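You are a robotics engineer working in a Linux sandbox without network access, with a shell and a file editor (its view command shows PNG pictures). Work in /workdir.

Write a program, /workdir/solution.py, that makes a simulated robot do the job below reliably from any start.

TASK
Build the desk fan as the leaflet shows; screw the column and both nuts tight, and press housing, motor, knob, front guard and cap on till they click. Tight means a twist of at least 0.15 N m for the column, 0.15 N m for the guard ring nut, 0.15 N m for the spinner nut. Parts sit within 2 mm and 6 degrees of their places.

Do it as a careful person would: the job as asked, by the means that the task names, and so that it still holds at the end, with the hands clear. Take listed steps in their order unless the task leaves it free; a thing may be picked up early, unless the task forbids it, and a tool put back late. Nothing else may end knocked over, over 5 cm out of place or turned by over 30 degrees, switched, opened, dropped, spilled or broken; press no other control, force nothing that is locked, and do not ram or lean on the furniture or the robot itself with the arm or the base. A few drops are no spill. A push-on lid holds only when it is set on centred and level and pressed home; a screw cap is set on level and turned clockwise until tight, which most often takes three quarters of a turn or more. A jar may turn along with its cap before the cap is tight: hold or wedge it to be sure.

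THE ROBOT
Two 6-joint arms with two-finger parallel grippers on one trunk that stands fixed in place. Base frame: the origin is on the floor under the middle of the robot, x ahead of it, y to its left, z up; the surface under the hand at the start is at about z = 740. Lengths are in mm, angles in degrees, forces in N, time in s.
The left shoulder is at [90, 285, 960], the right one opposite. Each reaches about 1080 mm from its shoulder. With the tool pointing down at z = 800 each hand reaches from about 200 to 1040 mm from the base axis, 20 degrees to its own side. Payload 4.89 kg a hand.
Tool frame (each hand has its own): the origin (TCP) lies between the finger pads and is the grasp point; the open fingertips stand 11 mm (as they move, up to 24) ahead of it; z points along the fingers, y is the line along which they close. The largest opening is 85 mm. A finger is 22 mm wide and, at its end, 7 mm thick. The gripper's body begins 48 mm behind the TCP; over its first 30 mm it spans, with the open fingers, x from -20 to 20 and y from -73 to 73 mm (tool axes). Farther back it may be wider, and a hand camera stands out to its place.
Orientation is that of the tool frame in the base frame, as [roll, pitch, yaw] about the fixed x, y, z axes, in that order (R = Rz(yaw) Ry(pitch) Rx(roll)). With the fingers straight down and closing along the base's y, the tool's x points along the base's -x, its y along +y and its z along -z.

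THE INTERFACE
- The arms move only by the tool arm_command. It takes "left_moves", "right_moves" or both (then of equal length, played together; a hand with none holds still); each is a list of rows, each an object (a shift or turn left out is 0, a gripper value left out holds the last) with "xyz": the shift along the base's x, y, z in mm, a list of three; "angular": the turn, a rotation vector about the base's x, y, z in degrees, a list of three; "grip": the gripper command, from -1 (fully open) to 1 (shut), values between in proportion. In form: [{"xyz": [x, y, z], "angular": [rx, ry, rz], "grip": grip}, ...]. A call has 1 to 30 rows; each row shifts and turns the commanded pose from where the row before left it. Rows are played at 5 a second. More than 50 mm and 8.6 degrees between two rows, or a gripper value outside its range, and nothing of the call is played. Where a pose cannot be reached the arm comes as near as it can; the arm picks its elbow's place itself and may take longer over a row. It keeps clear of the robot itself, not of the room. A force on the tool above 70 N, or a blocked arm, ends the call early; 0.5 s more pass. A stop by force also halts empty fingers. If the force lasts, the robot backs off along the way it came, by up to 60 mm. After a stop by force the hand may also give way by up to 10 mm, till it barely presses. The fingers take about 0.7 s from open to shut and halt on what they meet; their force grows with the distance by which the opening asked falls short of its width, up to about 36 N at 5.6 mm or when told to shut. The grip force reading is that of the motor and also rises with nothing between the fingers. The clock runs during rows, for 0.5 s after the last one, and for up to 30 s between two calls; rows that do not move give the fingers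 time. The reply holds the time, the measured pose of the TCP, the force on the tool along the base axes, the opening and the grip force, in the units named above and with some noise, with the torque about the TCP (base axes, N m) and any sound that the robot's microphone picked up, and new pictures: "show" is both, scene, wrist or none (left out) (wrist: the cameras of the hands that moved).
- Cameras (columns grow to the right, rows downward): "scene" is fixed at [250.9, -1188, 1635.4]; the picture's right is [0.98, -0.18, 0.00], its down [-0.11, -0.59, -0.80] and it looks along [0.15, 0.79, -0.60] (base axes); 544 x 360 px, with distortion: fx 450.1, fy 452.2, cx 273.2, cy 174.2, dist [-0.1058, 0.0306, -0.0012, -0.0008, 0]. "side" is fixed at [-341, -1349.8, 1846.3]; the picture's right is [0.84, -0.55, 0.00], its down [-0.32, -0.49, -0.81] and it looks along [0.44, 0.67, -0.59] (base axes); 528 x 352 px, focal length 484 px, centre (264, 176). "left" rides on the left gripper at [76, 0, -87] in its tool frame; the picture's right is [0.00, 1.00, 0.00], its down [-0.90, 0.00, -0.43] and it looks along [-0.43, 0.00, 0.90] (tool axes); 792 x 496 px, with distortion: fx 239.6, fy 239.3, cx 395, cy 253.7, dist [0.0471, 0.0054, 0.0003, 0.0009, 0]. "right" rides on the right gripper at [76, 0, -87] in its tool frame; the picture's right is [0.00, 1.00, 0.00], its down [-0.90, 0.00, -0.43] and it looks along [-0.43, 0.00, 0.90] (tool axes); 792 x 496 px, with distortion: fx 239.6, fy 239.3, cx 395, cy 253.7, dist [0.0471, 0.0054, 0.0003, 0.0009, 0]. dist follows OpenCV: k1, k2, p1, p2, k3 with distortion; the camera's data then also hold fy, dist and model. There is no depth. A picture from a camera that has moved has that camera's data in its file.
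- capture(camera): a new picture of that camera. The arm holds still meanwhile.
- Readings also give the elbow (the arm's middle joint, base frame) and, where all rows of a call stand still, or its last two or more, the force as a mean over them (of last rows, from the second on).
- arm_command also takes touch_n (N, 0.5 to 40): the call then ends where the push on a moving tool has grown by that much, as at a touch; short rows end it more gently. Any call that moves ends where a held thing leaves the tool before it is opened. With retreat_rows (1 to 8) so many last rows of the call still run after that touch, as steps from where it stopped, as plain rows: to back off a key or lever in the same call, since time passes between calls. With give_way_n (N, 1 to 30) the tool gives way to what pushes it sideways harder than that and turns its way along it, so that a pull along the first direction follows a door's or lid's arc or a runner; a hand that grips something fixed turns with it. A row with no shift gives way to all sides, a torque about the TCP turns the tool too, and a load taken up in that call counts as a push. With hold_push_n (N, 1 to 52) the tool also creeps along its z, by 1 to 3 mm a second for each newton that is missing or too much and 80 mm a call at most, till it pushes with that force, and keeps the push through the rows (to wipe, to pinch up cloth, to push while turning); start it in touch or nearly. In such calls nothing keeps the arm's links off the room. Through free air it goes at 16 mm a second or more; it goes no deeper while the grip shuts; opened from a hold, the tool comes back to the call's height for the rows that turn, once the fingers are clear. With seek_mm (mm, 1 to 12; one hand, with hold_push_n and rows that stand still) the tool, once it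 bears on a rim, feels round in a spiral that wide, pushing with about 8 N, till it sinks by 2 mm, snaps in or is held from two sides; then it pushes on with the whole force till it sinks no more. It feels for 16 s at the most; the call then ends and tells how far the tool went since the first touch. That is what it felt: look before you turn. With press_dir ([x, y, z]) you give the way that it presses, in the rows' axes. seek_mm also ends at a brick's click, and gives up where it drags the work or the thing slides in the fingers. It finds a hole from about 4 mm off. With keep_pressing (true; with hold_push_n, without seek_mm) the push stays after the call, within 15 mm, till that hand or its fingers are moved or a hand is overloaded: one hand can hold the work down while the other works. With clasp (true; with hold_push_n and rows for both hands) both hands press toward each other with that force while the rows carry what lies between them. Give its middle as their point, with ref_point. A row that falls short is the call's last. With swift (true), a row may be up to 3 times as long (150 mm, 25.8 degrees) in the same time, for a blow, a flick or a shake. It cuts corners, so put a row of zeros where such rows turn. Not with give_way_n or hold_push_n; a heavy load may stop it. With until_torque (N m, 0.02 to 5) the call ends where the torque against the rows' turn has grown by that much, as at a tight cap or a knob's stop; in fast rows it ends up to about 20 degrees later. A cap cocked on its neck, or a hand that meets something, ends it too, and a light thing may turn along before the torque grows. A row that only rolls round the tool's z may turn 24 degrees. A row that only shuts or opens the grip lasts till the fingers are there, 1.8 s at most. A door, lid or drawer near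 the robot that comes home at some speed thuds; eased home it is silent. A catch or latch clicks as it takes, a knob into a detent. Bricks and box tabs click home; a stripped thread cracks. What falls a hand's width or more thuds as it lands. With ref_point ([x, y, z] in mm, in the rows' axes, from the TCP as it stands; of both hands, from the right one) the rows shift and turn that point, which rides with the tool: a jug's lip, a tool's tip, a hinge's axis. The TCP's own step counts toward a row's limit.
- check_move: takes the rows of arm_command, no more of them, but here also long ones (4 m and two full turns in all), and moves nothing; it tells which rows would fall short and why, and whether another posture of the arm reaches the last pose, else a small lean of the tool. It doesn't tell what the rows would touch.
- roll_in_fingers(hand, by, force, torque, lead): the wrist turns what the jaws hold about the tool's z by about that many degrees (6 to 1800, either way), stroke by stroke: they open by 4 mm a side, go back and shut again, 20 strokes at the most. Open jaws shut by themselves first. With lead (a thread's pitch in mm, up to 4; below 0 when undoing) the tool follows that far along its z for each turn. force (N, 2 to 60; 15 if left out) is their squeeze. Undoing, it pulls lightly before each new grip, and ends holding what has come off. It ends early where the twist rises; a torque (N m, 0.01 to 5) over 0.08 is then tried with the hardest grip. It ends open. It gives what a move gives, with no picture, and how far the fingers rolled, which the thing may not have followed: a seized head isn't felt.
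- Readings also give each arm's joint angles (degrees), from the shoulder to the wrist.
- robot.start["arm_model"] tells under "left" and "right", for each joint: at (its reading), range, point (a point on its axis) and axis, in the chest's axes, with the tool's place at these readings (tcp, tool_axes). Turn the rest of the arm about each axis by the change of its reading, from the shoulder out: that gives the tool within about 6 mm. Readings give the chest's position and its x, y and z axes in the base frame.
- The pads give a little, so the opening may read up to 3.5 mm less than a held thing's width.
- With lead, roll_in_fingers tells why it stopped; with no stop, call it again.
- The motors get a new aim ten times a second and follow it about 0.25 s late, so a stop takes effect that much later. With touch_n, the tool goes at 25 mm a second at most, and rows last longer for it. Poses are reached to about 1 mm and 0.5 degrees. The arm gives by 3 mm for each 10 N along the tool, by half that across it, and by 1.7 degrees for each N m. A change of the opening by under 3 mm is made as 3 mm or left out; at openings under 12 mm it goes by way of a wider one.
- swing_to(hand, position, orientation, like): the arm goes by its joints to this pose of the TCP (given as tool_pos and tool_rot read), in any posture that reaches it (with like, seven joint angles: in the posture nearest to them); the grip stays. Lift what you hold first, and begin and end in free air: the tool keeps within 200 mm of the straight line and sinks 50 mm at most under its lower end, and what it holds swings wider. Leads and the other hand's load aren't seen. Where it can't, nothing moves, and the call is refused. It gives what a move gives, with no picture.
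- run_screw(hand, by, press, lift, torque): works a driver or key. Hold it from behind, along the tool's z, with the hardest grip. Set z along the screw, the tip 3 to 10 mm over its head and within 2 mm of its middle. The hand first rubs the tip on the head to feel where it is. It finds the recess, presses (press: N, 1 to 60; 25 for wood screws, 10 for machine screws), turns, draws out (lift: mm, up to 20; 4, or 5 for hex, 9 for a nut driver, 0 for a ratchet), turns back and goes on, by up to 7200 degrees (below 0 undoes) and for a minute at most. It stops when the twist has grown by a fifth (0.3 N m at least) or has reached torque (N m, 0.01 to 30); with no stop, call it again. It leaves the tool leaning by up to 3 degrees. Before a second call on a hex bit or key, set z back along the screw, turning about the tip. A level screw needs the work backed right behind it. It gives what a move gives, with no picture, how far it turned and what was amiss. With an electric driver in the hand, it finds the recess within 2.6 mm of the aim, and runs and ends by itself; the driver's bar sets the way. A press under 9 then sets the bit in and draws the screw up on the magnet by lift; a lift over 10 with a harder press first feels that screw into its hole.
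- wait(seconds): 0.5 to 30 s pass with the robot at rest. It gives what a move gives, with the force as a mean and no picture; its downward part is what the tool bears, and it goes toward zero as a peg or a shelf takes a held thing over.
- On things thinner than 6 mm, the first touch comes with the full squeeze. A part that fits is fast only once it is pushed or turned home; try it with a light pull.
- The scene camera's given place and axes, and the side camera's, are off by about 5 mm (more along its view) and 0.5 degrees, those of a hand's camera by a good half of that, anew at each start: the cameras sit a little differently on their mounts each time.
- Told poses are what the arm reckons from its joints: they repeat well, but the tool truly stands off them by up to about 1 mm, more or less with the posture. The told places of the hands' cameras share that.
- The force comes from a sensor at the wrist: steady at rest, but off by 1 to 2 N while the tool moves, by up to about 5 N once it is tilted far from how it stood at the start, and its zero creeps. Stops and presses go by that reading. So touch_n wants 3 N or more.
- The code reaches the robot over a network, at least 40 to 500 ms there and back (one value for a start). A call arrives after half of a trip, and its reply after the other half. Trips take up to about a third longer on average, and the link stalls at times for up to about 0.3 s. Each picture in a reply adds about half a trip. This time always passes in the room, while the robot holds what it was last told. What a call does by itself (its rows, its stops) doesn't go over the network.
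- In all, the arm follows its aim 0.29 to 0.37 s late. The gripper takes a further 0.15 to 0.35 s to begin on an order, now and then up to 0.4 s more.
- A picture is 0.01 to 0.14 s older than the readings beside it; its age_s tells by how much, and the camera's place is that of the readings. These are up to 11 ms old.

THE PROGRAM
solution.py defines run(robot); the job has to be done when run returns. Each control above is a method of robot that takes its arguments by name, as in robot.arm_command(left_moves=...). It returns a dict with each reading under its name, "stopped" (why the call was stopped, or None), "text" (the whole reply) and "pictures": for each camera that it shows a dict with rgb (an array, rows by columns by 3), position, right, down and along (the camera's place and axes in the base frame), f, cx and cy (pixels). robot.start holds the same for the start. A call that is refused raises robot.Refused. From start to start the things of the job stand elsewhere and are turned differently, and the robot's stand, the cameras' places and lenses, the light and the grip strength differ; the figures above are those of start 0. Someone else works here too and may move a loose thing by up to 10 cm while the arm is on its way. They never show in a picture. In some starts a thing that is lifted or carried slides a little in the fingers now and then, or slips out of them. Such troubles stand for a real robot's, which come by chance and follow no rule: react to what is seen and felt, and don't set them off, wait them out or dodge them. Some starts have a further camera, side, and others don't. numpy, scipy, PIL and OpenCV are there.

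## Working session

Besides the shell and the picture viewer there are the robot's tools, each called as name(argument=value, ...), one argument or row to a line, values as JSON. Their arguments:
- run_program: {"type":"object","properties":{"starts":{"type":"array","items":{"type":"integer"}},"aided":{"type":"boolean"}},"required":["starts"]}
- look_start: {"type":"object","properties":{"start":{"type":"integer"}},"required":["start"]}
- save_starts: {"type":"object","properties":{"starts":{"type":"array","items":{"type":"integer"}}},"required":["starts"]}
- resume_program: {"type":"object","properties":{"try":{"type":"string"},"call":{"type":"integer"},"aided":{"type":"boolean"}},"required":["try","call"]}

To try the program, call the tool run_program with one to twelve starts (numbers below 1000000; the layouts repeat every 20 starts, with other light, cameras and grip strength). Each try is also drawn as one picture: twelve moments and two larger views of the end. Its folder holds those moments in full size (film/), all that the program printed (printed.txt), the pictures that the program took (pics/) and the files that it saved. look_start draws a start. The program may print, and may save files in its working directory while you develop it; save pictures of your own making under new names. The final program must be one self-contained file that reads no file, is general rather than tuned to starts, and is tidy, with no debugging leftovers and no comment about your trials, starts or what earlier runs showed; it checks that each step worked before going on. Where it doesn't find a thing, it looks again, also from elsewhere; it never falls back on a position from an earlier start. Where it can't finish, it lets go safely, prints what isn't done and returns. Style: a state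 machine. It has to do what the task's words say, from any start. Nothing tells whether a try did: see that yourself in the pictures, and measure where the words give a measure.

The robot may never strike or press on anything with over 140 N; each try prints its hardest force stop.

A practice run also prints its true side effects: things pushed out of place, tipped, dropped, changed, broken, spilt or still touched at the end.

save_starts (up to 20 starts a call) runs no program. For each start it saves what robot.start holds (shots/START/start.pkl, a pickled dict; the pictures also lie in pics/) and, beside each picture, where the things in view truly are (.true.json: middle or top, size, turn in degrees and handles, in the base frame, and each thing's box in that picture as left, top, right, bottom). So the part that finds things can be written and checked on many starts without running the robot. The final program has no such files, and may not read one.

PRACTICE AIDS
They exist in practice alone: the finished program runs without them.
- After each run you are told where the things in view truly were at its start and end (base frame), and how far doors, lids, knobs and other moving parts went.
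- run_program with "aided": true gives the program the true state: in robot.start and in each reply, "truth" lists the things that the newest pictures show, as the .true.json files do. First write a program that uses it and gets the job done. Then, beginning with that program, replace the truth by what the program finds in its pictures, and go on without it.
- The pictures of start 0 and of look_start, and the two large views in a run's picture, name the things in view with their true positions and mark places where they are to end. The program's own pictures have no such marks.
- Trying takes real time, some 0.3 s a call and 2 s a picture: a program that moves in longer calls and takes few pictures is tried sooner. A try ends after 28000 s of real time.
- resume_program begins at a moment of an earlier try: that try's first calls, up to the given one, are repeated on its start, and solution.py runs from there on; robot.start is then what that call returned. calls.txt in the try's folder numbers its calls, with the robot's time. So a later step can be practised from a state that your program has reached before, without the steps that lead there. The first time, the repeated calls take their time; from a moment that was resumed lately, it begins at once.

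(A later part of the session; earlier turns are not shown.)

run_program(
  starts=[210,211,212,213,214,215,216,217,218,219],
  aided=false,
)

```text
start 210: the program ran to its end; ended at 1274 s after 638 calls; force stops 0; side effects: none; picture: runs/057_start210/film.png
truly, at the start (base frame, mm): desk fan base middle [699.0, -8.0, 769.0], turned -88.0 degrees; ballast weight middle [587.0, 56.0, 751.0], turned -63.0 degrees; ballast weight middle [685.0, 455.0, 751.0], turned 62.0 degrees; battery pack middle [545.0, 131.0, 751.0], turned -72.0 degrees; speed switch middle [594.0, 385.0, 759.0], turned -135.0 degrees; base cover middle [738.0, 151.0, 755.0], turned -75.0 degrees; rear guard middle [765.0, 320.0, 760.0], turned -90.0 degrees; propeller middle [807.0, -169.0, 752.0], turned -104.0 degrees; column middle [616.0, 316.0, 754.0], turned -171.0 degrees; speed knob middle [850.0, 13.0, 747.0], turned -62.0 degrees; motor housing middle [628.0, -175.0, 770.0], turned -137.0 degrees; desk fan motor middle [701.0, -128.0, 778.0], turned -67.0 degrees; guard ring nut middle [609.0, -295.0, 746.0], turned -180.0 degrees; spinner nut middle [592.0, -371.0, 749.0], turned -76.0 degrees; front guard middle [808.0, -373.0, 767.0], turned -53.0 degrees; hub cap middle [841.0, -50.0, 747.0], turned -85.0 degrees
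truly, at the end (base frame, mm): desk fan base middle [705.0, -11.0, 769.0], turned -88.0 degrees; ballast weight middle [705.0, -44.0, 755.0], turned 92.0 degrees; ballast weight middle [704.0, 20.0, 755.0], turned 92.0 degrees; battery pack middle [738.0, -10.0, 755.0], turned -88.0 degrees; speed switch middle [669.0, -13.0, 763.0], turned 2.0 degrees; base cover middle [704.0, -11.0, 769.0], turned -87.0 degrees; rear guard middle [705.0, -12.0, 904.0], turned -125.0 degrees; propeller middle [706.0, -12.0, 924.0], turned -105.0 degrees; column middle [705.0, -11.0, 817.0], turned -143.0 degrees; speed knob middle [669.0, -13.0, 782.0], turned -104.0 degrees; motor housing middle [705.0, -11.0, 869.0], turned -119.0 degrees; desk fan motor middle [705.0, -11.0, 910.0], turned -65.0 degrees; guard ring nut middle [705.0, -11.0, 893.0], turned -156.0 degrees; spinner nut middle [705.0, -11.0, 945.0], turned -71.0 degrees; front guard middle [705.0, -12.0, 945.0], turned -24.0 degrees; hub cap middle [705.0, -12.0, 970.0], turned -121.0 degrees
insert: the rear guard does not go into its seat
the fan is built

start 211: the program ran to its end; ended at 1185 s after 560 calls; force stops 0; side effects: none; picture: runs/057_start211/film.png
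truly, at the start (base frame, mm): desk fan base middle [745.0, -30.0, 769.0], turned 0.0 degrees; ballast weight middle [590.0, -32.0, 751.0], turned 144.0 degrees; ballast weight middle [927.0, 29.0, 751.0], turned 47.0 degrees; battery pack middle [651.0, 337.0, 751.0], turned -178.0 degrees; speed switch middle [732.0, 74.0, 759.0], turned 159.0 degrees; base cover middle [857.0, 147.0, 755.0], turned -14.0 degrees; rear guard middle [914.0, 323.0, 760.0], turned 100.0 degrees; propeller middle [866.0, -177.0, 752.0], turned -83.0 degrees; column middle [596.0, 360.0, 773.0], turned -58.0 degrees; speed knob middle [841.0, 3.0, 747.0], turned -91.0 degrees; motor housing middle [625.0, -115.0, 770.0], turned -78.0 degrees; desk fan motor middle [688.0, -237.0, 778.0], turned -70.0 degrees; guard ring nut middle [646.0, -318.0, 746.0], turned -122.0 degrees; spinner nut middle [656.0, -415.0, 749.0], turned -90.0 degrees; front guard middle [787.0, -401.0, 767.0], turned -83.0 degrees; hub cap middle [905.0, -60.0, 747.0], turned 20.0 degrees
truly, at the end (base frame, mm): desk fan base middle [746.0, -30.0, 769.0], turned -1.0 degrees; ballast weight middle [778.0, -30.0, 755.0], turned -1.0 degrees; ballast weight middle [715.0, -29.0, 755.0], turned -1.0 degrees; battery pack middle [746.0, 3.0, 755.0], turned 179.0 degrees; speed switch middle [746.0, -66.0, 763.0], turned -1.0 degrees; base cover middle [746.0, -30.0, 769.0], turned -2.0 degrees; rear guard middle [747.0, -30.0, 904.0], turned 67.0 degrees; propeller middle [748.0, -30.0, 924.0], turned -80.0 degrees; column middle [746.0, -30.0, 817.0], turned -102.0 degrees; speed knob middle [746.0, -66.0, 782.0], turned -76.0 degrees; motor housing middle [746.0, -30.0, 869.0], turned -82.0 degrees; desk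 fan motor middle [746.0, -30.0, 910.0], turned -59.0 degrees; guard ring nut middle [746.0, -30.0, 893.0], turned -114.0 degrees; spinner nut middle [746.0, -30.0, 945.0], turned -81.0 degrees; front guard middle [747.0, -30.0, 945.0], turned -52.0 degrees; hub cap middle [747.0, -30.0, 970.0], turned 80.0 degrees
the fan is built

start 212: the program ran to its end; ended at 1029 s after 508 calls; force stops 0; side effects: none; picture: runs/057_start212/film.png
truly, at the start (base frame, mm): desk fan base middle [598.0, 48.0, 769.0], turned -3.0 degrees; ballast weight middle [570.0, 209.0, 751.0], turned 95.0 degrees; ballast weight middle [517.0, 308.0, 751.0], turned -73.0 degrees; battery pack middle [621.0, 343.0, 751.0], turned -75.0 degrees; speed switch middle [494.0, 79.0, 759.0], turned 150.0 degrees; base cover middle [762.0, 143.0, 755.0], turned -168.0 degrees; rear guard middle [758.0, 357.0, 760.0], turned -103.0 degrees; propeller middle [702.0, -192.0, 752.0], turned 138.0 degrees; column middle [513.0, 376.0, 773.0], turned -111.0 degrees; speed knob middle [693.0, -1.0, 747.0], turned -102.0 degrees; motor housing middle [538.0, -150.0, 770.0], turned 95.0 degrees; desk fan motor middle [534.0, -255.0, 778.0], turned -109.0 degrees; guard ring nut middle [540.0, -337.0, 746.0], turned -74.0 degrees; spinner nut middle [459.0, -270.0, 749.0], turned -99.0 degrees; front guard middle [761.0, -381.0, 767.0], turned -107.0 degrees; hub cap middle [786.0, -62.0, 747.0], turned 60.0 degrees
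truly, at the end (base frame, mm): desk fan base middle [606.0, 52.0, 769.0], turned -15.0 degrees; ballast weight middle [637.0, 43.0, 755.0], turned -15.0 degrees; ballast weight middle [574.0, 60.0, 755.0], turned -15.0 degrees; battery pack middle [614.0, 83.0, 755.0], turned -15.0 degrees; speed switch middle [597.0, 17.0, 763.0], turned -15.0 degrees; base cover middle [606.0, 52.0, 769.0], turned -14.0 degrees; rear guard middle [606.0, 52.0, 904.0], turned -132.0 degrees; propeller middle [604.0, 51.0, 924.0], turned 153.0 degrees; column middle [606.0, 52.0, 817.0], turned -163.0 degrees; speed knob middle [597.0, 17.0, 782.0], turned -41.0 degrees; motor housing middle [606.0, 52.0, 869.0], turned 111.0 degrees; desk fan motor middle [606.0, 52.0, 910.0], turned -76.0 degrees; guard ring nut middle [606.0, 52.0, 893.0], turned -45.0 degrees; spinner nut middle [606.0, 52.0, 945.0], turned -85.0 degrees; front guard middle [606.0, 52.0, 945.0], turned -72.0 degrees; hub cap middle [606.0, 52.0, 970.0], turned 64.0 degrees
the fan is built

start 213: the program ran to its end; ended at 1431 s after 616 calls; force stops 0; side effects: none; picture: runs/057_start213/film.png
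truly, at the start (base frame, mm): desk fan base middle [653.0, 106.0, 769.0], turned -158.0 degrees; ballast weight middle [645.0, 453.0, 751.0], turned 120.0 degrees; ballast weight middle [798.0, 435.0, 751.0], turned 118.0 degrees; battery pack middle [738.0, -110.0, 751.0], turned -19.0 degrees; speed switch middle [598.0, 218.0, 759.0], turned -43.0 degrees; base cover middle [843.0, 139.0, 755.0], turned 104.0 degrees; rear guard middle [786.0, 313.0, 760.0], turned -88.0 degrees; propeller middle [835.0, -223.0, 752.0], turned -86.0 degrees; column middle [579.0, 372.0, 773.0], turned -100.0 degrees; speed knob middle [836.0, -41.0, 747.0], turned -56.0 degrees; motor housing middle [622.0, -38.0, 770.0], turned -87.0 degrees; desk fan motor middle [662.0, -244.0, 778.0], turned -91.0 degrees; guard ring nut middle [720.0, -254.0, 746.0], turned -8.0 degrees; spinner nut middle [661.0, -430.0, 749.0], turned -78.0 degrees; front guard middle [798.0, -381.0, 767.0], turned -92.0 degrees; hub cap middle [842.0, -103.0, 747.0], turned -100.0 degrees
truly, at the end (base frame, mm): desk fan base middle [660.0, 115.0, 769.0], turned -153.0 degrees; ballast weight middle [632.0, 100.0, 755.0], turned -153.0 degrees; ballast weight middle [688.0, 129.0, 755.0], turned -153.0 degrees; battery pack middle [675.0, 86.0, 755.0], turned -153.0 degrees; speed switch middle [643.0, 147.0, 763.0], turned 27.0 degrees; base cover middle [660.0, 115.0, 769.0], turned -153.0 degrees; rear guard middle [659.0, 115.0, 904.0], turned -114.0 degrees; propeller middle [662.0, 114.0, 924.0], turned -79.0 degrees; column middle [660.0, 115.0, 817.0], turned -133.0 degrees; speed knob middle [643.0, 147.0, 782.0], turned -73.0 degrees; motor housing middle [660.0, 115.0, 869.0], turned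 -77.0 degrees; desk fan motor middle [660.0, 115.0, 910.0], turned -68.0 degrees; guard ring nut middle [660.0, 115.0, 893.0], turned 10.0 degrees; spinner nut middle [660.0, 115.0, 945.0], turned -86.0 degrees; front guard middle [659.0, 115.0, 945.0], turned -51.0 degrees; hub cap middle [659.0, 115.0, 970.0], turned -75.0 degrees
insert: the base cover does not go into its seat
the fan is built

start 214: the program ran to its end; ended at 1173 s after 609 calls; force stops 0; side effects: none; picture: runs/057_start214/film.png
truly, at the start (base frame, mm): desk fan base middle [615.0, -38.0, 769.0], turned -90.0 degrees; ballast weight middle [541.0, 136.0, 751.0], turned 119.0 degrees; ballast weight middle [472.0, 358.0, 751.0], turned 160.0 degrees; battery pack middle [484.0, 74.0, 751.0], turned 31.0 degrees; speed switch middle [629.0, 253.0, 759.0], turned -134.0 degrees; base cover middle [667.0, 135.0, 755.0], turned 156.0 degrees; rear guard middle [750.0, 331.0, 760.0], turned -86.0 degrees; propeller middle [672.0, -187.0, 752.0], turned -14.0 degrees; column middle [603.0, 309.0, 754.0], turned -175.0 degrees; speed knob middle [804.0, 61.0, 747.0], turned -39.0 degrees; motor housing middle [479.0, -79.0, 770.0], turned -76.0 degrees; desk fan motor middle [468.0, -159.0, 778.0], turned -121.0 degrees; guard ring nut middle [515.0, -234.0, 746.0], turned -86.0 degrees; spinner nut middle [546.0, -411.0, 749.0], turned -125.0 degrees; front guard middle [746.0, -359.0, 767.0], turned -82.0 degrees; hub cap middle [719.0, 8.0, 747.0], turned -81.0 degrees
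truly, at the end (base frame, mm): desk fan base middle [618.0, -38.0, 769.0], turned -92.0 degrees; ballast weight middle [620.0, -6.0, 755.0], turned 88.0 degrees; ballast weight middle [617.0, -70.0, 755.0], turned -92.0 degrees; battery pack middle [652.0, -40.0, 755.0], turned -92.0 degrees; speed switch middle [583.0, -36.0, 763.0], turned -2.0 degrees; base cover middle [619.0, -38.0, 769.0], turned -93.0 degrees; rear guard middle [619.0, -38.0, 904.0], turned -130.0 degrees; propeller middle [619.0, -36.0, 924.0], turned -9.0 degrees; column middle [618.0, -38.0, 817.0], turned -162.0 degrees; speed knob middle [583.0, -36.0, 782.0], turned 13.0 degrees; motor housing middle [618.0, -38.0, 869.0], turned -80.0 degrees; desk fan motor middle [618.0, -38.0, 910.0], turned -125.0 degrees; guard ring nut middle [618.0, -38.0, 893.0], turned -78.0 degrees; spinner nut middle [618.0, -38.0, 945.0], turned -117.0 degrees; front guard middle [619.0, -38.0, 945.0], turned -53.0 degrees; hub cap middle [619.0, -38.0, 970.0], turned -45.0 degrees
carry: the base cover slipped out of the fingers
the fan is built

start 215: the program ran to its end; ended at 1474 s after 717 calls; force stops 0; side effects: kit box leaflet was pushed out of place; picture: runs/057_start215/film.png
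truly, at the start (base frame, mm): desk fan base middle [407.0, -36.0, 769.0], turned -92.0 degrees; ballast weight middle [284.0, 75.0, 751.0], turned 154.0 degrees; ballast weight middle [405.0, 75.0, 751.0], turned -11.0 degrees; battery pack middle [349.0, 214.0, 751.0], turned 177.0 degrees; speed switch middle [274.0, 362.0, 759.0], turned -110.0 degrees; base cover middle [524.0, 123.0, 755.0], turned -171.0 degrees; rear guard middle [577.0, 323.0, 760.0], turned -87.0 degrees; propeller middle [537.0, -196.0, 752.0], turned 119.0 degrees; column middle [387.0, 303.0, 754.0], turned -160.0 degrees; speed knob middle [517.0, 13.0, 747.0], turned -139.0 degrees; motor housing middle [279.0, -123.0, 770.0], turned -75.0 degrees; desk fan motor middle [347.0, -208.0, 778.0], turned -124.0 degrees; guard ring nut middle [333.0, -290.0, 746.0], turned -95.0 degrees; spinner nut middle [309.0, -355.0, 749.0], turned -83.0 degrees; front guard middle [491.0, -398.0, 767.0], turned -81.0 degrees; hub cap middle [572.0, -70.0, 747.0], turned -93.0 degrees
truly, at the end (base frame, mm): desk fan base middle [410.0, -35.0, 769.0], turned -93.0 degrees; ballast weight middle [408.0, -67.0, 755.0], turned -92.0 degrees; ballast weight middle [411.0, -3.0, 755.0], turned -92.0 degrees; battery pack middle [442.0, -36.0, 755.0], turned 87.0 degrees; speed switch middle [373.0, -34.0, 763.0], turned 177.0 degrees; base cover middle [409.0, -35.0, 769.0], turned -93.0 degrees; rear guard middle [409.0, -35.0, 904.0], turned -133.0 degrees; propeller middle [408.0, -36.0, 924.0], turned 137.0 degrees; column middle [410.0, -35.0, 817.0], turned -73.0 degrees; speed knob middle [373.0, -34.0, 782.0], turned -80.0 degrees; motor housing middle [410.0, -35.0, 869.0], turned -81.0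 degrees; desk fan motor middle [410.0, -35.0, 910.0], turned -113.0 degrees; guard ring nut middle [410.0, -35.0, 893.0], turned -89.0 degrees; spinner nut middle [410.0, -35.0, 945.0], turned -76.0 degrees; front guard middle [409.0, -35.0, 945.0], turned -36.0 degrees; hub cap middle [409.0, -35.0, 970.0], turned -104.0 degrees
verify: the battery pack does not show in its seat
the fan is built

start 216: the program ran to its end; ended at 1174 s after 554 calls; force stops 0; side effects: none; picture: runs/057_start216/film.png
truly, at the start (base frame, mm): desk fan base middle [539.0, 90.0, 769.0], turned 114.0 degrees; ballast weight middle [716.0, 79.0, 751.0], turned -129.0 degrees; ballast weight middle [625.0, 369.0, 751.0], turned -30.0 degrees; battery pack middle [531.0, 388.0, 751.0], turned 102.0 degrees; speed switch middle [802.0, 242.0, 759.0], turned 154.0 degrees; base cover middle [618.0, 258.0, 755.0], turned 94.0 degrees; rear guard middle [804.0, 451.0, 760.0], turned -62.0 degrees; propeller middle [789.0, -80.0, 752.0], turned -80.0 degrees; column middle [615.0, 484.0, 754.0], turned -173.0 degrees; speed knob middle [854.0, 189.0, 747.0], turned -30.0 degrees; motor housing middle [648.0, -81.0, 770.0], turned -63.0 degrees; desk fan motor middle [532.0, -44.0, 778.0], turned -113.0 degrees; guard ring nut middle [555.0, -196.0, 746.0], turned -63.0 degrees; spinner nut middle [641.0, -283.0, 749.0], turned -53.0 degrees; front guard middle [827.0, -280.0, 767.0], turned -117.0 degrees; hub cap middle [732.0, 159.0, 747.0], turned -80.0 degrees
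truly, at the end (base frame, mm): desk fan base middle [541.0, 90.0, 769.0], turned 113.0 degrees; ballast weight middle [529.0, 120.0, 755.0], turned -67.0 degrees; ballast weight middle [554.0, 61.0, 755.0], turned 113.0 degrees; battery pack middle [512.0, 77.0, 755.0], turned -67.0 degrees; speed switch middle [575.0, 105.0, 763.0], turned -156.0 degrees; base cover middle [541.0, 91.0, 769.0], turned 112.0 degrees; rear guard middle [542.0, 90.0, 904.0], turned -93.0 degrees; propeller middle [543.0, 90.0, 924.0], turned -76.0 degrees; column middle [541.0, 90.0, 817.0], turned -142.0 degrees; speed knob middle [575.0, 105.0, 782.0], turned -37.0 degrees; motor housing middle [541.0, 90.0, 869.0], turned -44.0 degrees; desk fan motor middle [541.0, 90.0, 910.0], turned -108.0 degrees; guard ring nut middle [541.0, 90.0, 893.0], turned -51.0 degrees; spinner nut middle [541.0, 90.0, 945.0], turned -53.0 degrees; front guard middle [542.0, 90.0, 945.0], turned -81.0 degrees; hub cap middle [542.0, 90.0, 970.0], turned -88.0 degrees
the fan is built

start 217: the program ran to its end; ended at 1455 s after 602 calls; force stops 0; side effects: none; picture: runs/057_start217/film.png
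truly, at the start (base frame, mm): desk fan base middle [675.0, -11.0, 769.0], turned -77.0 degrees; ballast weight middle [532.0, -22.0, 751.0], turned 90.0 degrees; ballast weight middle [532.0, 199.0, 751.0], turned -69.0 degrees; battery pack middle [544.0, 362.0, 751.0], turned 47.0 degrees; speed switch middle [630.0, 301.0, 759.0], turned -152.0 degrees; base cover middle [741.0, 159.0, 755.0], turned -91.0 degrees; rear guard middle [826.0, 354.0, 760.0], turned -66.0 degrees; propeller middle [721.0, -178.0, 752.0], turned -30.0 degrees; column middle [606.0, 358.0, 773.0], turned -53.0 degrees; speed knob middle [780.0, 38.0, 747.0], turned 114.0 degrees; motor housing middle [540.0, -98.0, 770.0], turned -113.0 degrees; desk fan motor middle [591.0, -232.0, 754.0], turned 138.0 degrees; guard ring nut middle [551.0, -331.0, 746.0], turned -83.0 degrees; spinner nut middle [601.0, -407.0, 749.0], turned -114.0 degrees; front guard middle [765.0, -364.0, 767.0], turned -91.0 degrees; hub cap middle [861.0, -25.0, 747.0], turned -80.0 degrees
truly, at the end (base frame, mm): desk fan base middle [678.0, -6.0, 769.0], turned -77.0 degrees; ballast weight middle [684.0, -37.0, 755.0], turned -77.0 degrees; ballast weight middle [670.0, 25.0, 755.0], turned -77.0 degrees; battery pack middle [710.0, 1.0, 755.0], turned -77.0 degrees; speed switch middle [643.0, -15.0, 763.0], turned -167.0 degrees; base cover middle [678.0, -6.0, 769.0], turned -78.0 degrees; rear guard middle [678.0, -6.0, 904.0], turned -98.0 degrees; propeller middle [679.0, -5.0, 924.0], turned -31.0 degrees; column middle [678.0, -6.0, 817.0], turned -97.0 degrees; speed knob middle [643.0, -15.0, 782.0], turned 112.0 degrees; motor housing middle [678.0, -6.0, 869.0], turned -116.0 degrees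; desk fan motor middle [678.0, -6.0, 910.0], turned -105.0 degrees; guard ring nut middle [678.0, -6.0, 893.0], turned -62.0 degrees; spinner nut middle [678.0, -6.0, 945.0], turned -114.0 degrees; front guard middle [678.0, -6.0, 945.0], turned -63.0 degrees; hub cap middle [678.0, -6.0, 970.0], turned -46.0 degrees
the fan is built

start 218: the program ran to its end; ended at 1437 s after 668 calls; force stops 0; side effects: none; picture: runs/057_start218/film.png
truly, at the start (base frame, mm): desk fan base middle [542.0, 57.0, 769.0], turned -47.0 degrees; ballast weight middle [545.0, 201.0, 751.0], turned -77.0 degrees; ballast weight middle [579.0, 261.0, 751.0], turned 21.0 degrees; battery pack middle [524.0, 267.0, 751.0], turned 179.0 degrees; speed switch middle [603.0, 457.0, 759.0], turned 26.0 degrees; base cover middle [725.0, 129.0, 755.0], turned -85.0 degrees; rear guard middle [731.0, 321.0, 760.0], turned 5.0 degrees; propeller middle [704.0, -156.0, 752.0], turned 101.0 degrees; column middle [550.0, 388.0, 754.0], turned 81.0 degrees; speed knob middle [712.0, -28.0, 747.0], turned -101.0 degrees; motor housing middle [536.0, -90.0, 770.0], turned 178.0 degrees; desk fan motor middle [572.0, -222.0, 754.0], turned -84.0 degrees; guard ring nut middle [481.0, -246.0, 746.0], turned -76.0 degrees; spinner nut middle [550.0, -324.0, 749.0], turned 171.0 degrees; front guard middle [754.0, -369.0, 767.0], turned -78.0 degrees; hub cap middle [784.0, -23.0, 747.0], turned -169.0 degrees
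truly, at the end (base frame, mm): desk fan base middle [547.0, 61.0, 769.0], turned -49.0 degrees; ballast weight middle [526.0, 85.0, 755.0], turned -49.0 degrees; ballast weight middle [568.0, 36.0, 755.0], turned -49.0 degrees; battery pack middle [572.0, 82.0, 755.0], turned 131.0 degrees; speed switch middle [520.0, 38.0, 763.0], turned 41.0 degrees; base cover middle [547.0, 60.0, 769.0], turned -49.0 degrees; rear guard middle [548.0, 61.0, 904.0], turned -28.0 degrees; propeller middle [545.0, 61.0, 924.0], turned 113.0 degrees; column middle [547.0, 61.0, 817.0], turned -142.0 degrees; speed knob middle [520.0, 38.0, 782.0], turned -77.0 degrees; motor housing middle [547.0, 61.0, 869.0], turned -176.0 degrees; desk fan motor middle [547.0, 61.0, 910.0], turned 83.0 degrees; guard ring nut middle [547.0, 61.0, 893.0], turned -66.0 degrees; spinner nut middle [547.0, 61.0, 945.0], turned -176.0 degrees; front guard middle [548.0, 61.0, 945.0], turned -30.0 degrees; hub cap middle [548.0, 61.0, 970.0], turned -150.0 degrees
the fan is built

start 219: the program ran to its end; ended at 2045 s after 793 calls; force stops 0; side effects: none; picture: runs/057_start219/film.png
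truly, at the start (base frame, mm): desk fan base middle [547.0, 24.0, 769.0], turned 159.0 degrees; ballast weight middle [503.0, 241.0, 751.0], turned 5.0 degrees; ballast weight middle [600.0, 234.0, 751.0], turned 144.0 degrees; battery pack middle [629.0, 364.0, 751.0], turned 109.0 degrees; speed switch middle [549.0, 229.0, 759.0], turned 15.0 degrees; base cover middle [739.0, 146.0, 755.0], turned -67.0 degrees; rear guard middle [754.0, 361.0, 760.0], turned -94.0 degrees; propeller middle [693.0, -226.0, 752.0], turned -83.0 degrees; column middle [560.0, 340.0, 754.0], turned 19.0 degrees; speed knob middle [807.0, -1.0, 747.0], turned -80.0 degrees; motor housing middle [526.0, -136.0, 770.0], turned -71.0 degrees; desk fan motor middle [558.0, -244.0, 754.0], turned 19.0 degrees; guard ring nut middle [566.0, -323.0, 746.0], turned -95.0 degrees; spinner nut middle [556.0, -394.0, 749.0], turned -80.0 degrees; front guard middle [699.0, -405.0, 767.0], turned -85.0 degrees; hub cap middle [744.0, -89.0, 747.0], turned 94.0 degrees
truly, at the end (base frame, mm): desk fan base middle [553.0, 25.0, 769.0], turned 159.0 degrees; ballast weight middle [524.0, 37.0, 755.0], turned 159.0 degrees; ballast weight middle [583.0, 14.0, 755.0], turned -21.0 degrees; battery pack middle [541.0, -5.0, 755.0], turned -21.0 degrees; speed switch middle [566.0, 59.0, 763.0], turned -21.0 degrees; base cover middle [553.0, 25.0, 769.0], turned 157.0 degrees; rear guard middle [552.0, 25.0, 904.0], turned -118.0 degrees; propeller middle [555.0, 25.0, 924.0], turned -73.0 degrees; column middle [553.0, 25.0, 817.0], turned -151.0 degrees; speed knob middle [566.0, 59.0, 782.0], turned -101.0 degrees; motor housing middle [553.0, 25.0, 869.0], turned -73.0 degrees; desk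 fan motor middle [553.0, 25.0, 910.0], turned 147.0 degrees; guard ring nut middle [553.0, 25.0, 893.0], turned -88.0 degrees; spinner nut middle [553.0, 25.0, 945.0], turned -50.0 degrees; front guard middle [552.0, 25.0, 945.0], turned -49.0 degrees; hub cap middle [552.0, 25.0, 970.0], turned 114.0 degrees
carry: the speed switch slipped out of the fingers
insert: the rear guard does not go into its seat
carry: the propeller slipped out of the fingers
carry: the propeller slipped out of the fingers
the fan is built
```

View /workdir/runs/057_start215/film.png

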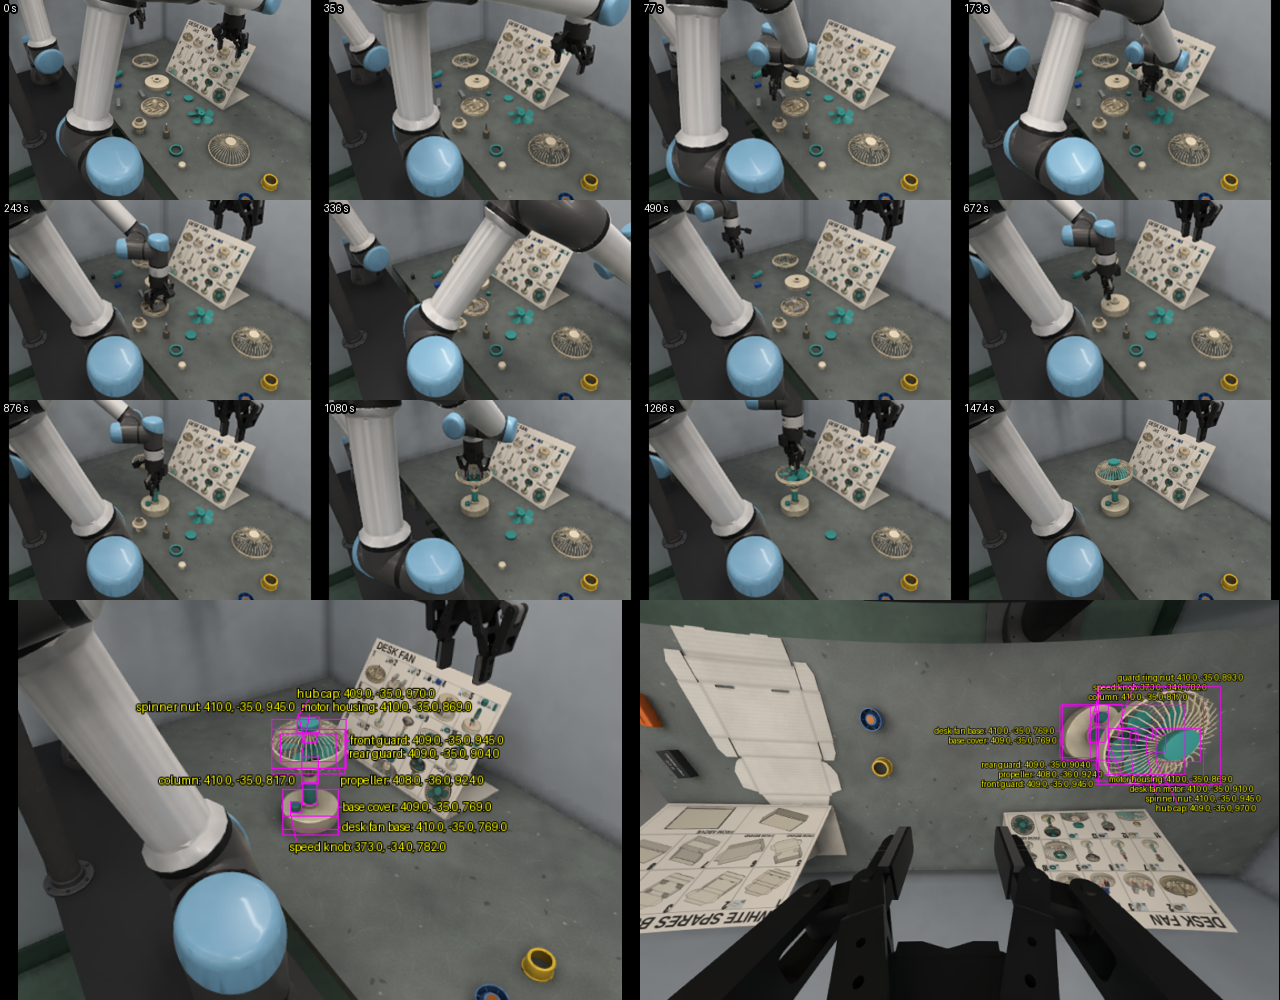

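```bash
cd /workdir && cp solution.py dev/final_v2.py && ls runs/057_start215 && ls runs/057_start215/film && cat runs/057_start215/printed.txt && head -150 runs/057_start215/calls.txt | cut -c1-200
```

```text
calls.txt
film
film.png
pics
printed.txt
solution.py
00_0s.png
01_35s.png
02_77s.png
03_173s.png
04_243s.png
05_336s.png
06_490s.png
07_672s.png
08_876s.png
09_1080s.png
10_1266s.png
11_1474s.png
verify: the battery pack does not show in its seat
the fan is built
1 1.3 s arm_command
2 2.6 s arm_command
3 5.8 s arm_command
4 6.9 s arm_command
5 8.5 s arm_command
6 9.7 s arm_command
7 11.6 s arm_command
8 12.8 s arm_command
9 14.7 s arm_command
10 15.8 s arm_command
11 18.2 s arm_command
12 19.3 s arm_command
13 21.2 s arm_command
14 22.4 s arm_command
15 24.4 s arm_command
16 25.5 s arm_command
17 28.8 s arm_command
18 29.9 s arm_command
19 31.8 s arm_command
20 33.0 s arm_command
21 34.9 s arm_command
22 36.0 s arm_command
23 38.0 s arm_command
24 39.1 s arm_command
25 41.5 s arm_command
26 42.6 s arm_command
27 44.6 s arm_command
28 45.7 s arm_command
29 47.6 s arm_command
30 48.8 s arm_command
31 59.0 s arm_command
32 60.2 s arm_command
33 63.1 s arm_command
34 64.2 s arm_command
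35 67.1 s arm_command
36 68.3 s arm_command
37 71.2 s arm_command
38 72.3 s arm_command
39 72.7 s check_move
40 75.5 s arm_command
41 76.6 s arm_command
42 77.0 s check_move
43 80.0 s arm_command
44 81.1 s arm_command
45 85.6 s check_move
46 92.5 s arm_command
47 95.3 s arm_command
48 95.6 s check_move
49 102.5 s arm_command
50 105.7 s arm_command
51 107.0 s arm_command
52 108.1 s arm_command
53 108.6 s check_move
54 111.5 s arm_command
55 112.6 s arm_command
56 113.0 s check_move
57 115.8 s arm_command
58 116.9 s arm_command
59 119.8 s arm_command
60 120.9 s arm_command
61 123.8 s arm_command
62 125.0 s arm_command
63 127.9 s arm_command
64 129.0 s arm_command
65 163.7 s arm_command
66 165.2 s arm_command
67 169.2 s arm_command
68 170.3 s arm_command
69 173.2 s arm_command
70 175.1 s arm_command
71 177.5 s arm_command
72 180.7 s arm_command
73 183.0 s arm_command
74 184.6 s arm_command
75 186.1 s arm_command
76 187.9 s arm_command
77 189.3 s arm_command
78 190.5 s arm_command
79 193.4 s arm_command
80 194.6 s arm_command
81 197.7 s arm_command
82 198.9 s arm_command
83 202.1 s arm_command
84 203.2 s arm_command
85 206.1 s arm_command
86 207.3 s arm_command
87 215.3 s arm_command
88 217.0 s arm_command
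89 221.6 s arm_command
90 222.7 s arm_command
91 223.2 s check_move
92 227.6 s arm_command
93 228.7 s arm_command
94 229.1 s check_move
95 230.9 s arm_command
96 232.8 s arm_command
97 235.0 s arm_command
98 236.1 s arm_command
99 236.6 s check_move
100 240.7 s arm_command
101 243.2 s arm_command
102 244.4 s arm_command
103 245.8 s arm_command
104 247.9 s arm_command
105 249.4 s arm_command
106 251.0 s arm_command
107 253.0 s arm_command
108 254.1 s arm_command
109 255.9 s arm_command
110 256.2 s check_move
111 263.2 s arm_command
112 270.1 s arm_command
113 271.5 s arm_command
114 272.6 s arm_command
115 273.1 s check_move
116 274.8 s arm_command
117 276.2 s arm_command
118 277.5 s arm_command
119 278.8 s arm_command
120 280.2 s arm_command
121 282.1 s arm_command
122 284.5 s arm_command
123 285.6 s arm_command
124 292.8 s arm_command
125 299.7 s arm_command
126 300.8 s arm_command
127 302.4 s arm_command
128 303.5 s arm_command
129 304.9 s arm_command
130 306.3 s arm_command
131 307.6 s arm_command
132 308.9 s arm_command
133 310.7 s arm_command
134 311.8 s arm_command
135 313.8 s arm_command
136 315.4 s arm_command
137 316.9 s arm_command
138 318.2 s arm_command
139 320.2 s arm_command
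140 321.8 s arm_command
141 323.4 s arm_command
142 324.5 s arm_command
143 329.3 s arm_command
144 330.4 s arm_command
145 336.3 s arm_command
146 337.4 s arm_command
147 341.6 s arm_command
148 342.8 s arm_command
149 345.3 s arm_command
150 346.4 s arm_command
```

look_start(
  start=215,
)

```text
time: 0.0
left_tool_pos: [531.3, 313.6, 994.2]
left_tool_rot: [-180.0, 0.0, 180.0]
left_force: [0.0, 0.0, 0.0]
left_wrist_torque: [0.0, 0.0, 0.0]
left_finger_gap: 85.2
left_grasp_force: 0.1
left_joint angles: [-3.4, 0.2, 0.0, 112.1, 112.3, 90.0, -3.4]
left_elbow: [62.0, 412.8, 1385.0]
right_tool_pos: [657.1, -188.1, 1009.8]
right_tool_rot: [-180.0, 0.0, 180.0]
right_force: [0.0, 0.0, 0.0]
right_wrist_torque: [0.0, 0.0, 0.0]
right_finger_gap: 85.2
right_grasp_force: 0.0
right_joint angles: [9.2, 20.6, 0.0, 85.2, 105.7, 90.0, 9.2]
right_elbow: [205.9, -388.9, 1358.0]
chest position: [0.1, 0.0, 959.9]
chest axes: [[1.0, -0.0002, 0.0], [0.0002, 1.0, 0.0], [0.0, 0.0, 1.0]]
pictures: runs/058_start215/pics/000_scene.png, runs/058_start215/pics/000_right.png, runs/058_start215/pics/000_left.png, runs/058_start215/pics/000_side.png
```

```bash
cd /workdir && ls runs/057_start215/pics | head -80; ls runs/057_start215/pics | wc -l; sed -n 1180,1480p solution.py
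```

```text
000_left.json
000_left.png
000_right.json
000_right.png
000_scene.json
000_scene.png
000_side.json
000_side.png
007_left.json
007_left.png
010_left.json
010_left.png
012_left.json
012_left.png
015_left.json
015_left.png
017_left.json
017_left.png
020_left.json
020_left.png
025_right.json
025_right.png
028_right.json
028_right.png
030_right.json
030_right.png
033_right.json
033_right.png
035_right.json
035_right.png
038_right.json
038_right.png
041_right.json
041_right.png
043_right.json
043_right.png
046_right.json
046_right.png
049_right.json
049_right.png
052_right.json
052_right.png
056_right.json
056_right.png
067_left.json
067_left.png
071_left.json
071_left.png
075_left.json
075_left.png
077_left.json
077_left.png
080_left.json
080_left.png
082_left.json
082_left.png
087_right.json
087_right.png
099_right.json
099_right.png
102_right.json
102_right.png
104_right.json
104_right.png
106_right.json
106_right.png
109_right.json
109_right.png
114_left.json
114_left.png
117_left.json
117_left.png
123_left.json
123_left.png
128_left.json
128_left.png
134_left.json
134_left.png
142_left.json
142_left.png
284
@dataclass
class Load:
    """The part in a hand."""
    kind: Kind
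    held: Pose              # in the tool's frame
    width: float


def hand_balls(gap):
    """Balls (x, y, z, radius in the tool's frame) that cover the gripper and its camera."""
    tip, inner = tip_ahead(gap), gap / 2
    balls = []
    for s in (-1, 1):
        balls += [(x, s * (inner + 3.5), tip - 3.5, 3.5) for x in (-8, 0, 8)]
        balls += [(x, s * (inner + 6.3), tip - back, 6.3) for x in (-5.5, 5.5) for back in (12, 22, 32)]
        balls += [(x, s * (inner + 15), tip - 50, 14) for x in (-5, 5)]
        balls += [(0, s * (30 + 0.27 * gap), -64, 22), (0, s * 20, -70, 24)]
        balls += [(82, s * 14, -100, 30)]
    balls += [(0, 0, z, 46) for z in (-105, -140, -175)] + [(48, 0, -125, 30)]
    return np.array(balls, float)


def fingers_down(at, yaw, tilt=0.0):
    """A pose of the tool that points down, tilted about the line along which the fingers close."""
    return Pose(np.array(at, float), turn_z(yaw) @ FINGERS_DOWN @ turn([0, tilt, 0]))


def yaw_of(tool):
    return np.degrees(np.arctan2(-tool.axes[0, 1], tool.axes[1, 1]))


def backed_off(tool, distance):
    return tool.shifted(-distance * tool.axes[..., 2])


def hand_at(tools, gap, load=None):
    """For each pose of a row the balls that cover the hand and what it holds."""
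    balls = hand_balls(gap)
    if load:
        balls = np.vstack([balls, np.c_[load.held.place(load.kind.hull), np.zeros(len(load.kind.hull))]])
    points = tools.place_each(balls[:, :3])
    return np.concatenate([points, np.broadcast_to(balls[:, 3:], points.shape[:-1] + (1,))], -1)


class Arm:
    """One arm: its readings, its kinematics, and its moves."""

    def __init__(self, robot, side):
        self.robot, self.side, self.eye = robot, side, Eye()
        self.load, self.clicked = None, False
        self.trail = []         # the poses through which it has come since it was parked
        model = robot.start["arm_model"][side]
        chest = Pose(np.array(robot.start["chest position"], float), np.array(robot.start["chest axes"], float).T)
        self.used = [k for k, (low, high) in enumerate(model["range"]) if high > low]
        self.zero, self.range, points, axes = (np.array(model[k], float)[self.used]
                                               for k in ("at", "range", "point", "axis"))
        self.points, self.axes = chest.place(points), axes @ chest.axes.T
        self.axes /= np.linalg.norm(self.axes, axis=1, keepdims=True)
        self.home = chest @ Pose(np.array(model["tcp"], float), np.array(model["tool_axes"], float).T)
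        self.read(robot.start)
        self.outward = np.sign(self.points[0][1])
        self.park = fingers_down((430, 370 * self.outward, 1200), 0)
        self.parked = self.solve(self.park, spare=-1)

    def read(self, reply):
        self.pose = Pose(np.array(reply[self.side + "_tool_pos"], float),
                         Rotation.from_euler("xyz", reply[self.side + "_tool_rot"], degrees=True).as_matrix())
        self.joints = np.array(reply[self.side + "_joint angles"], float)[self.used]
        self.force = np.array(reply[self.side + "_force"], float)
        self.gap = float(reply[self.side + "_finger_gap"])

    # -- kinematics

    def chain(self, joints):
        """A point on each joint's axis, the axes, and the tool's pose."""
        at, axes, pivots, directions = np.zeros(3), np.eye(3), [], []
        for point, axis, change in zip(self.points, self.axes, joints - self.zero):
            pivots.append(at + axes @ point)
            directions.append(axes @ axis)
            axes = axes @ turn(axis * change)
            at = pivots[-1] - axes @ point
        return np.array(pivots), np.array(directions), Pose(at, axes) @ self.home

    def solve(self, pose, near=None, spare=1.0):
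        """Joint angles for a pose of the tool, or None; spare scales what is kept free of their ranges."""
        joints = (self.joints if near is None else near).copy()
        for _ in range(30):
            pivots, axes, tool = self.chain(joints)
            miss = np.r_[pose.at - tool.at, 200 * np.radians(rotation_vector(pose.axes @ tool.axes.T))]
            if length(miss) < 0.2:
                joints[5] = wrap(joints[5])
                inside = ((joints > self.range[:, 0] + spare * np.array([4, 4, 10, 4, 4, 8]))
                          & (joints < self.range[:, 1] - spare * np.array([6, 6, 6, 6, 6, 8])))
                return joints if inside.all() and length(pivots[4] - pivots[1]) > 160 + 15 * spare else None
            rates = np.c_[np.cross(axes, tool.at - pivots), 200 * axes]
            change = np.degrees(np.linalg.solve(rates @ rates.T + 25 * np.eye(6), rates @ miss))
            joints += change * min(1, 25 / np.abs(change[:5]).max())
        return None

    def postures(self, poses, near=None, spare=1.0):
        """Joint angles for poses that follow each other, or None."""
        found = []
        for pose in poses:
            joints = self.solve(pose, found[-1] if found else near, spare)
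            if joints is None or (found and abs(joints[5] - found[-1][5]) > 180):
                return None
            found.append(joints)
        return found

    def link_balls(self, joints):
        """Balls (x, y, z, radius) that cover the arm up to the wrist, and the tool's pose."""
        pivots, axes, tool = self.chain(joints)
        elbow = pivots[2] + axes[1] * ((pivots[1] - pivots[2]) @ axes[1])
        wrist = pivots[4] + axes[4] * ((pivots[5] - pivots[4]) @ axes[4])
        links = [(pivots[1], elbow, 7, 65), (pivots[2], pivots[3], 8, 60), (pivots[4], wrist, 3, 62)]
        return np.vstack([np.c_[np.linspace(a, b, count), np.full(count, radius)]
                          for a, b, count, radius in links]), tool

    def all_balls(self, joints):
        """The same with the hand's body."""
        links, tool = self.link_balls(joints)
        hand = hand_at(tool, FULL_GAP)
        return np.vstack([links, hand[hand[:, 3] > 20]])

    # -- moves

    def send(self, rows, **options):
        """Plays rows. Gives the last reply; a stop that the options do not ask for is a setback."""
        for first in range(0, len(rows), 30):
            last = first + 30 >= len(rows)
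            extras = {key: value for key, value in options.items() if last or key != "show"}
            reply = self.robot.arm_command(**{self.side + "_moves": rows[first:first + 30]}, **extras)
            self.read(reply)
            self.clicked |= "snap" in reply["text"]
            if reply["stopped"]:
                break
        stopped = reply["stopped"] or ""
        if self.load and ("left the tool" in stopped or self.gap < max(self.load.width - 5, 1)):
            name, self.load = self.load.kind.name, None
            raise Setback(f"the {name} slipped out of the fingers")
        if stopped and ("blocked" in stopped or not options.keys() & {"touch_n", "until_torque", "seek_mm"}):
            raise Setback(stopped)
        return reply

    def rows_through(self, poses, step, swing):
        """Rows that lead straight from pose to pose, by at most step and swing each."""
        rows = []
        for start, end in zip([self.pose, *poses], poses):
            shift, spin = end.at - start.at, rotation_vector(end.axes @ start.axes.T)
            count = int(np.ceil(max(length(shift) / step, length(spin) / swing) - 1e-4))
            rows += [{"xyz": (shift / count).tolist(), "angular": (spin / count).tolist()} for _ in range(count)]
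        return rows or [{}]

    def follow(self, poses, step=45.0, **options):
        return self.send(self.rows_through(poses, step, 8.4), **options)

    def can_follow(self, poses):
        """Whether the robot lets the arm pass; that is in doubt only near its body."""
        if min(pose.at[0] for pose in poses) > 380:
            return True
        rows = self.rows_through(poses[:2] + poses[2:-3:len(poses) // 25 + 1] + poses[-3:], 1000, 180)
        return "robot's body" not in self.robot.check_move(**{self.side + "_moves": rows})["text"]

    def feel(self, poses, step, force):
        """Moves through the poses till the tool meets something; gives whether it did."""
        return bool(self.follow(poses, step, touch_n=force)["stopped"])

    def settle(self, pose, within=0.35):
        """Takes out what a move has left between the tool and the pose."""
        for _ in range(4):
            miss = pose.at - self.pose.at
            spin = rotation_vector(pose.axes @ self.pose.axes.T)
            if length(miss[:2]) < within and abs(miss[2]) < 3 * within and length(spin) < within:
                return
            if length(miss) > 25 or length(spin) > 6:
                break
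            self.send([{"xyz": miss.tolist(), "angular": spin.tolist()}, {}])
        if length(pose.at - self.pose.at) > 2 + within:
            raise Setback("the arm does not get to its place")

    def open(self, gap):
        self.load = None
        self.send([{"grip": float(np.clip(1 - 2 * gap / FULL_GAP, -1, 1))}])

    def shut_on(self, load):
        self.send([{"grip": 1.0}])
        if not load.width - 4 < self.gap < load.width + 3:
            self.open(max(self.gap, load.width) + 8)
            raise Setback(f"the fingers did not close on the {load.kind.name}")
        self.load = load

    def unload(self):
        """Rises till the tool no longer presses."""
        for _ in range(5):
            if self.force[2] < 2:
                return
            self.send([{"xyz": [0, 0, self.force[2] / 3.2]}, {}, {}])

    def look(self):
        picture = self.send([{}], show="wrist")["pictures"][self.side]
        return View(self.eye, picture, self.pose, self.gap, self.load and replace(self.load))


# ---------------------------------------------------------------- planning

def fitting_grips(kind):
    """The tool's poses on a part, in the part's frame, by which it can be fitted."""
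    grip = kind.grip
    centred = not any(grip.tips[:2])
    spins = range(0, 360, 15 if centred or not kind.period else int(kind.period))
    if kind is COVER:
        spins = (*range(15, 166, 15), 255, 270, 285)    # the camera sees its hole
    return row_of([upright(0, 0, 0, spin) @ fingers_down(grip.tips, 0) @ upright(0, 0, -tip_ahead(grip.width), flip)
                   for spin in spins for flip in ((0,) if centred else (0, 180))])


def pinches(kind, up):
    """The part's width, the way of closing and the points between the pads, for each way to pinch it."""
    level = unit(np.cross(UP, up + (1e-6, 0, 0)) * 1e6)
    for block in kind.blocks:
        half = np.array([block.a, block.b, (block.high - block.low) / 2])
        core = np.linspace(block.low, block.high, 9)[:, None] * UP
        if block.a:
            for way in np.eye(3):
                face = np.array(list(product((-1, -0.5, 0, 0.5, 1), repeat=3))) * half * (1 - way)
                yield 2 * half @ way, way, np.unique(face, axis=0) + core[4]
        elif block.solid and half[2] > 4 and 9 < block.radius < 30:
            for angle in range(0, 180, 15):
                yield 2 * block.radius, turn_z(angle) @ level, core
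        elif kind is REAR_GUARD and block.solid and half[2] > 4:
            for angle in range(0, 360, 15):
                way = turn_z(angle) @ level
                yield kind.grip.width, way, core + way * kind.grip.tips[1] - UP


def stances_after(kind, way):
    """The part's own ways that can point up when it is set down from a pinch along this way.

    Each comes with the most by which the tool may lean then.
    The cap does not stay on its edge; it is leant so far over that it tips onto its rim.
    """
    across = np.cross(way, UP) if abs(way[2]) < 0.5 else np.array([1.0, 0, 0])
    top = np.cross(across, way)
    if kind is CAP:
        return [(UP, 56), (-UP, 56)] + [(unit(side + 0.65 * UP), 76) for side in (across, -across)]
    ups = [top, across, -across, -top] if kind.tumbles else [UP]
    return [(up, 56) for up in ups if up[2] > -0.5 or kind is not MOTOR]


def pinching(width, way, contact, approach):
    """Poses of the tool for a pinch from one side, and how deep the part then sits in the pads."""
    axes = np.c_[np.cross(way, approach), way, approach]
    offsets = np.array(list(product((0, -4, 4, -8, 8, -14, 14), (0,), (12, 8, 5, 2, -1, -4))), float)
    tips = contact.mean(0) + offsets @ axes.T
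    x, _, z = np.moveaxis((contact - tips[:, None]) @ axes, -1, 0)
    bite = np.minimum(np.minimum(11 - np.abs(x), -z), 32 + z).max(1)
    return Pose(tips - tip_ahead(width) * approach, np.broadcast_to(axes, (len(tips), 3, 3))), bite


@dataclass
class Grasp:
    cost: float
    load: Load
    gap: float              # the opening on the way to the part
    pick: Pose              # of the tool
    up: np.ndarray = None   # the part's own way that is to point up when it is set aside


@dataclass
class Plan:
    """How an arm takes a part, and how it puts it into the fan or onto another place of the table."""
    arm: Arm
    thing: Thing
    load: Load
    gap: float
    pick: Pose
    put: Pose               # of the tool
    aside: Thing = None     # the part at that other place
    in_seat: bool = False   # whether it has only to go on from where it is


class Bench:
    """What is known to be where, and the ways of the arms between it all."""

    def __init__(self, arms):
        self.arms, self.room, self.fan, self.loose = arms, None, None, []
        self.suspects = []      # a lost part wherever it may be on the fan
        self.shunned = []       # poses of the tool at which a grasp has failed

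    def things(self, without=()):
        known = [self.fan, *self.loose, *self.suspects, *(self.room.strangers if self.room else [])]
        return [thing for thing in known if thing is not None and thing not in without]

    def fan_for(self, kind):
        """The fan as it is when a part of this kind has its turn."""
        return Thing(fan_after(KINDS.index(kind)), self.fan.pose)

    # -- clearance

    def clearance(self, balls, without=(), table=True):
        """For each set of balls its least distance from the table, the room and the things."""
```

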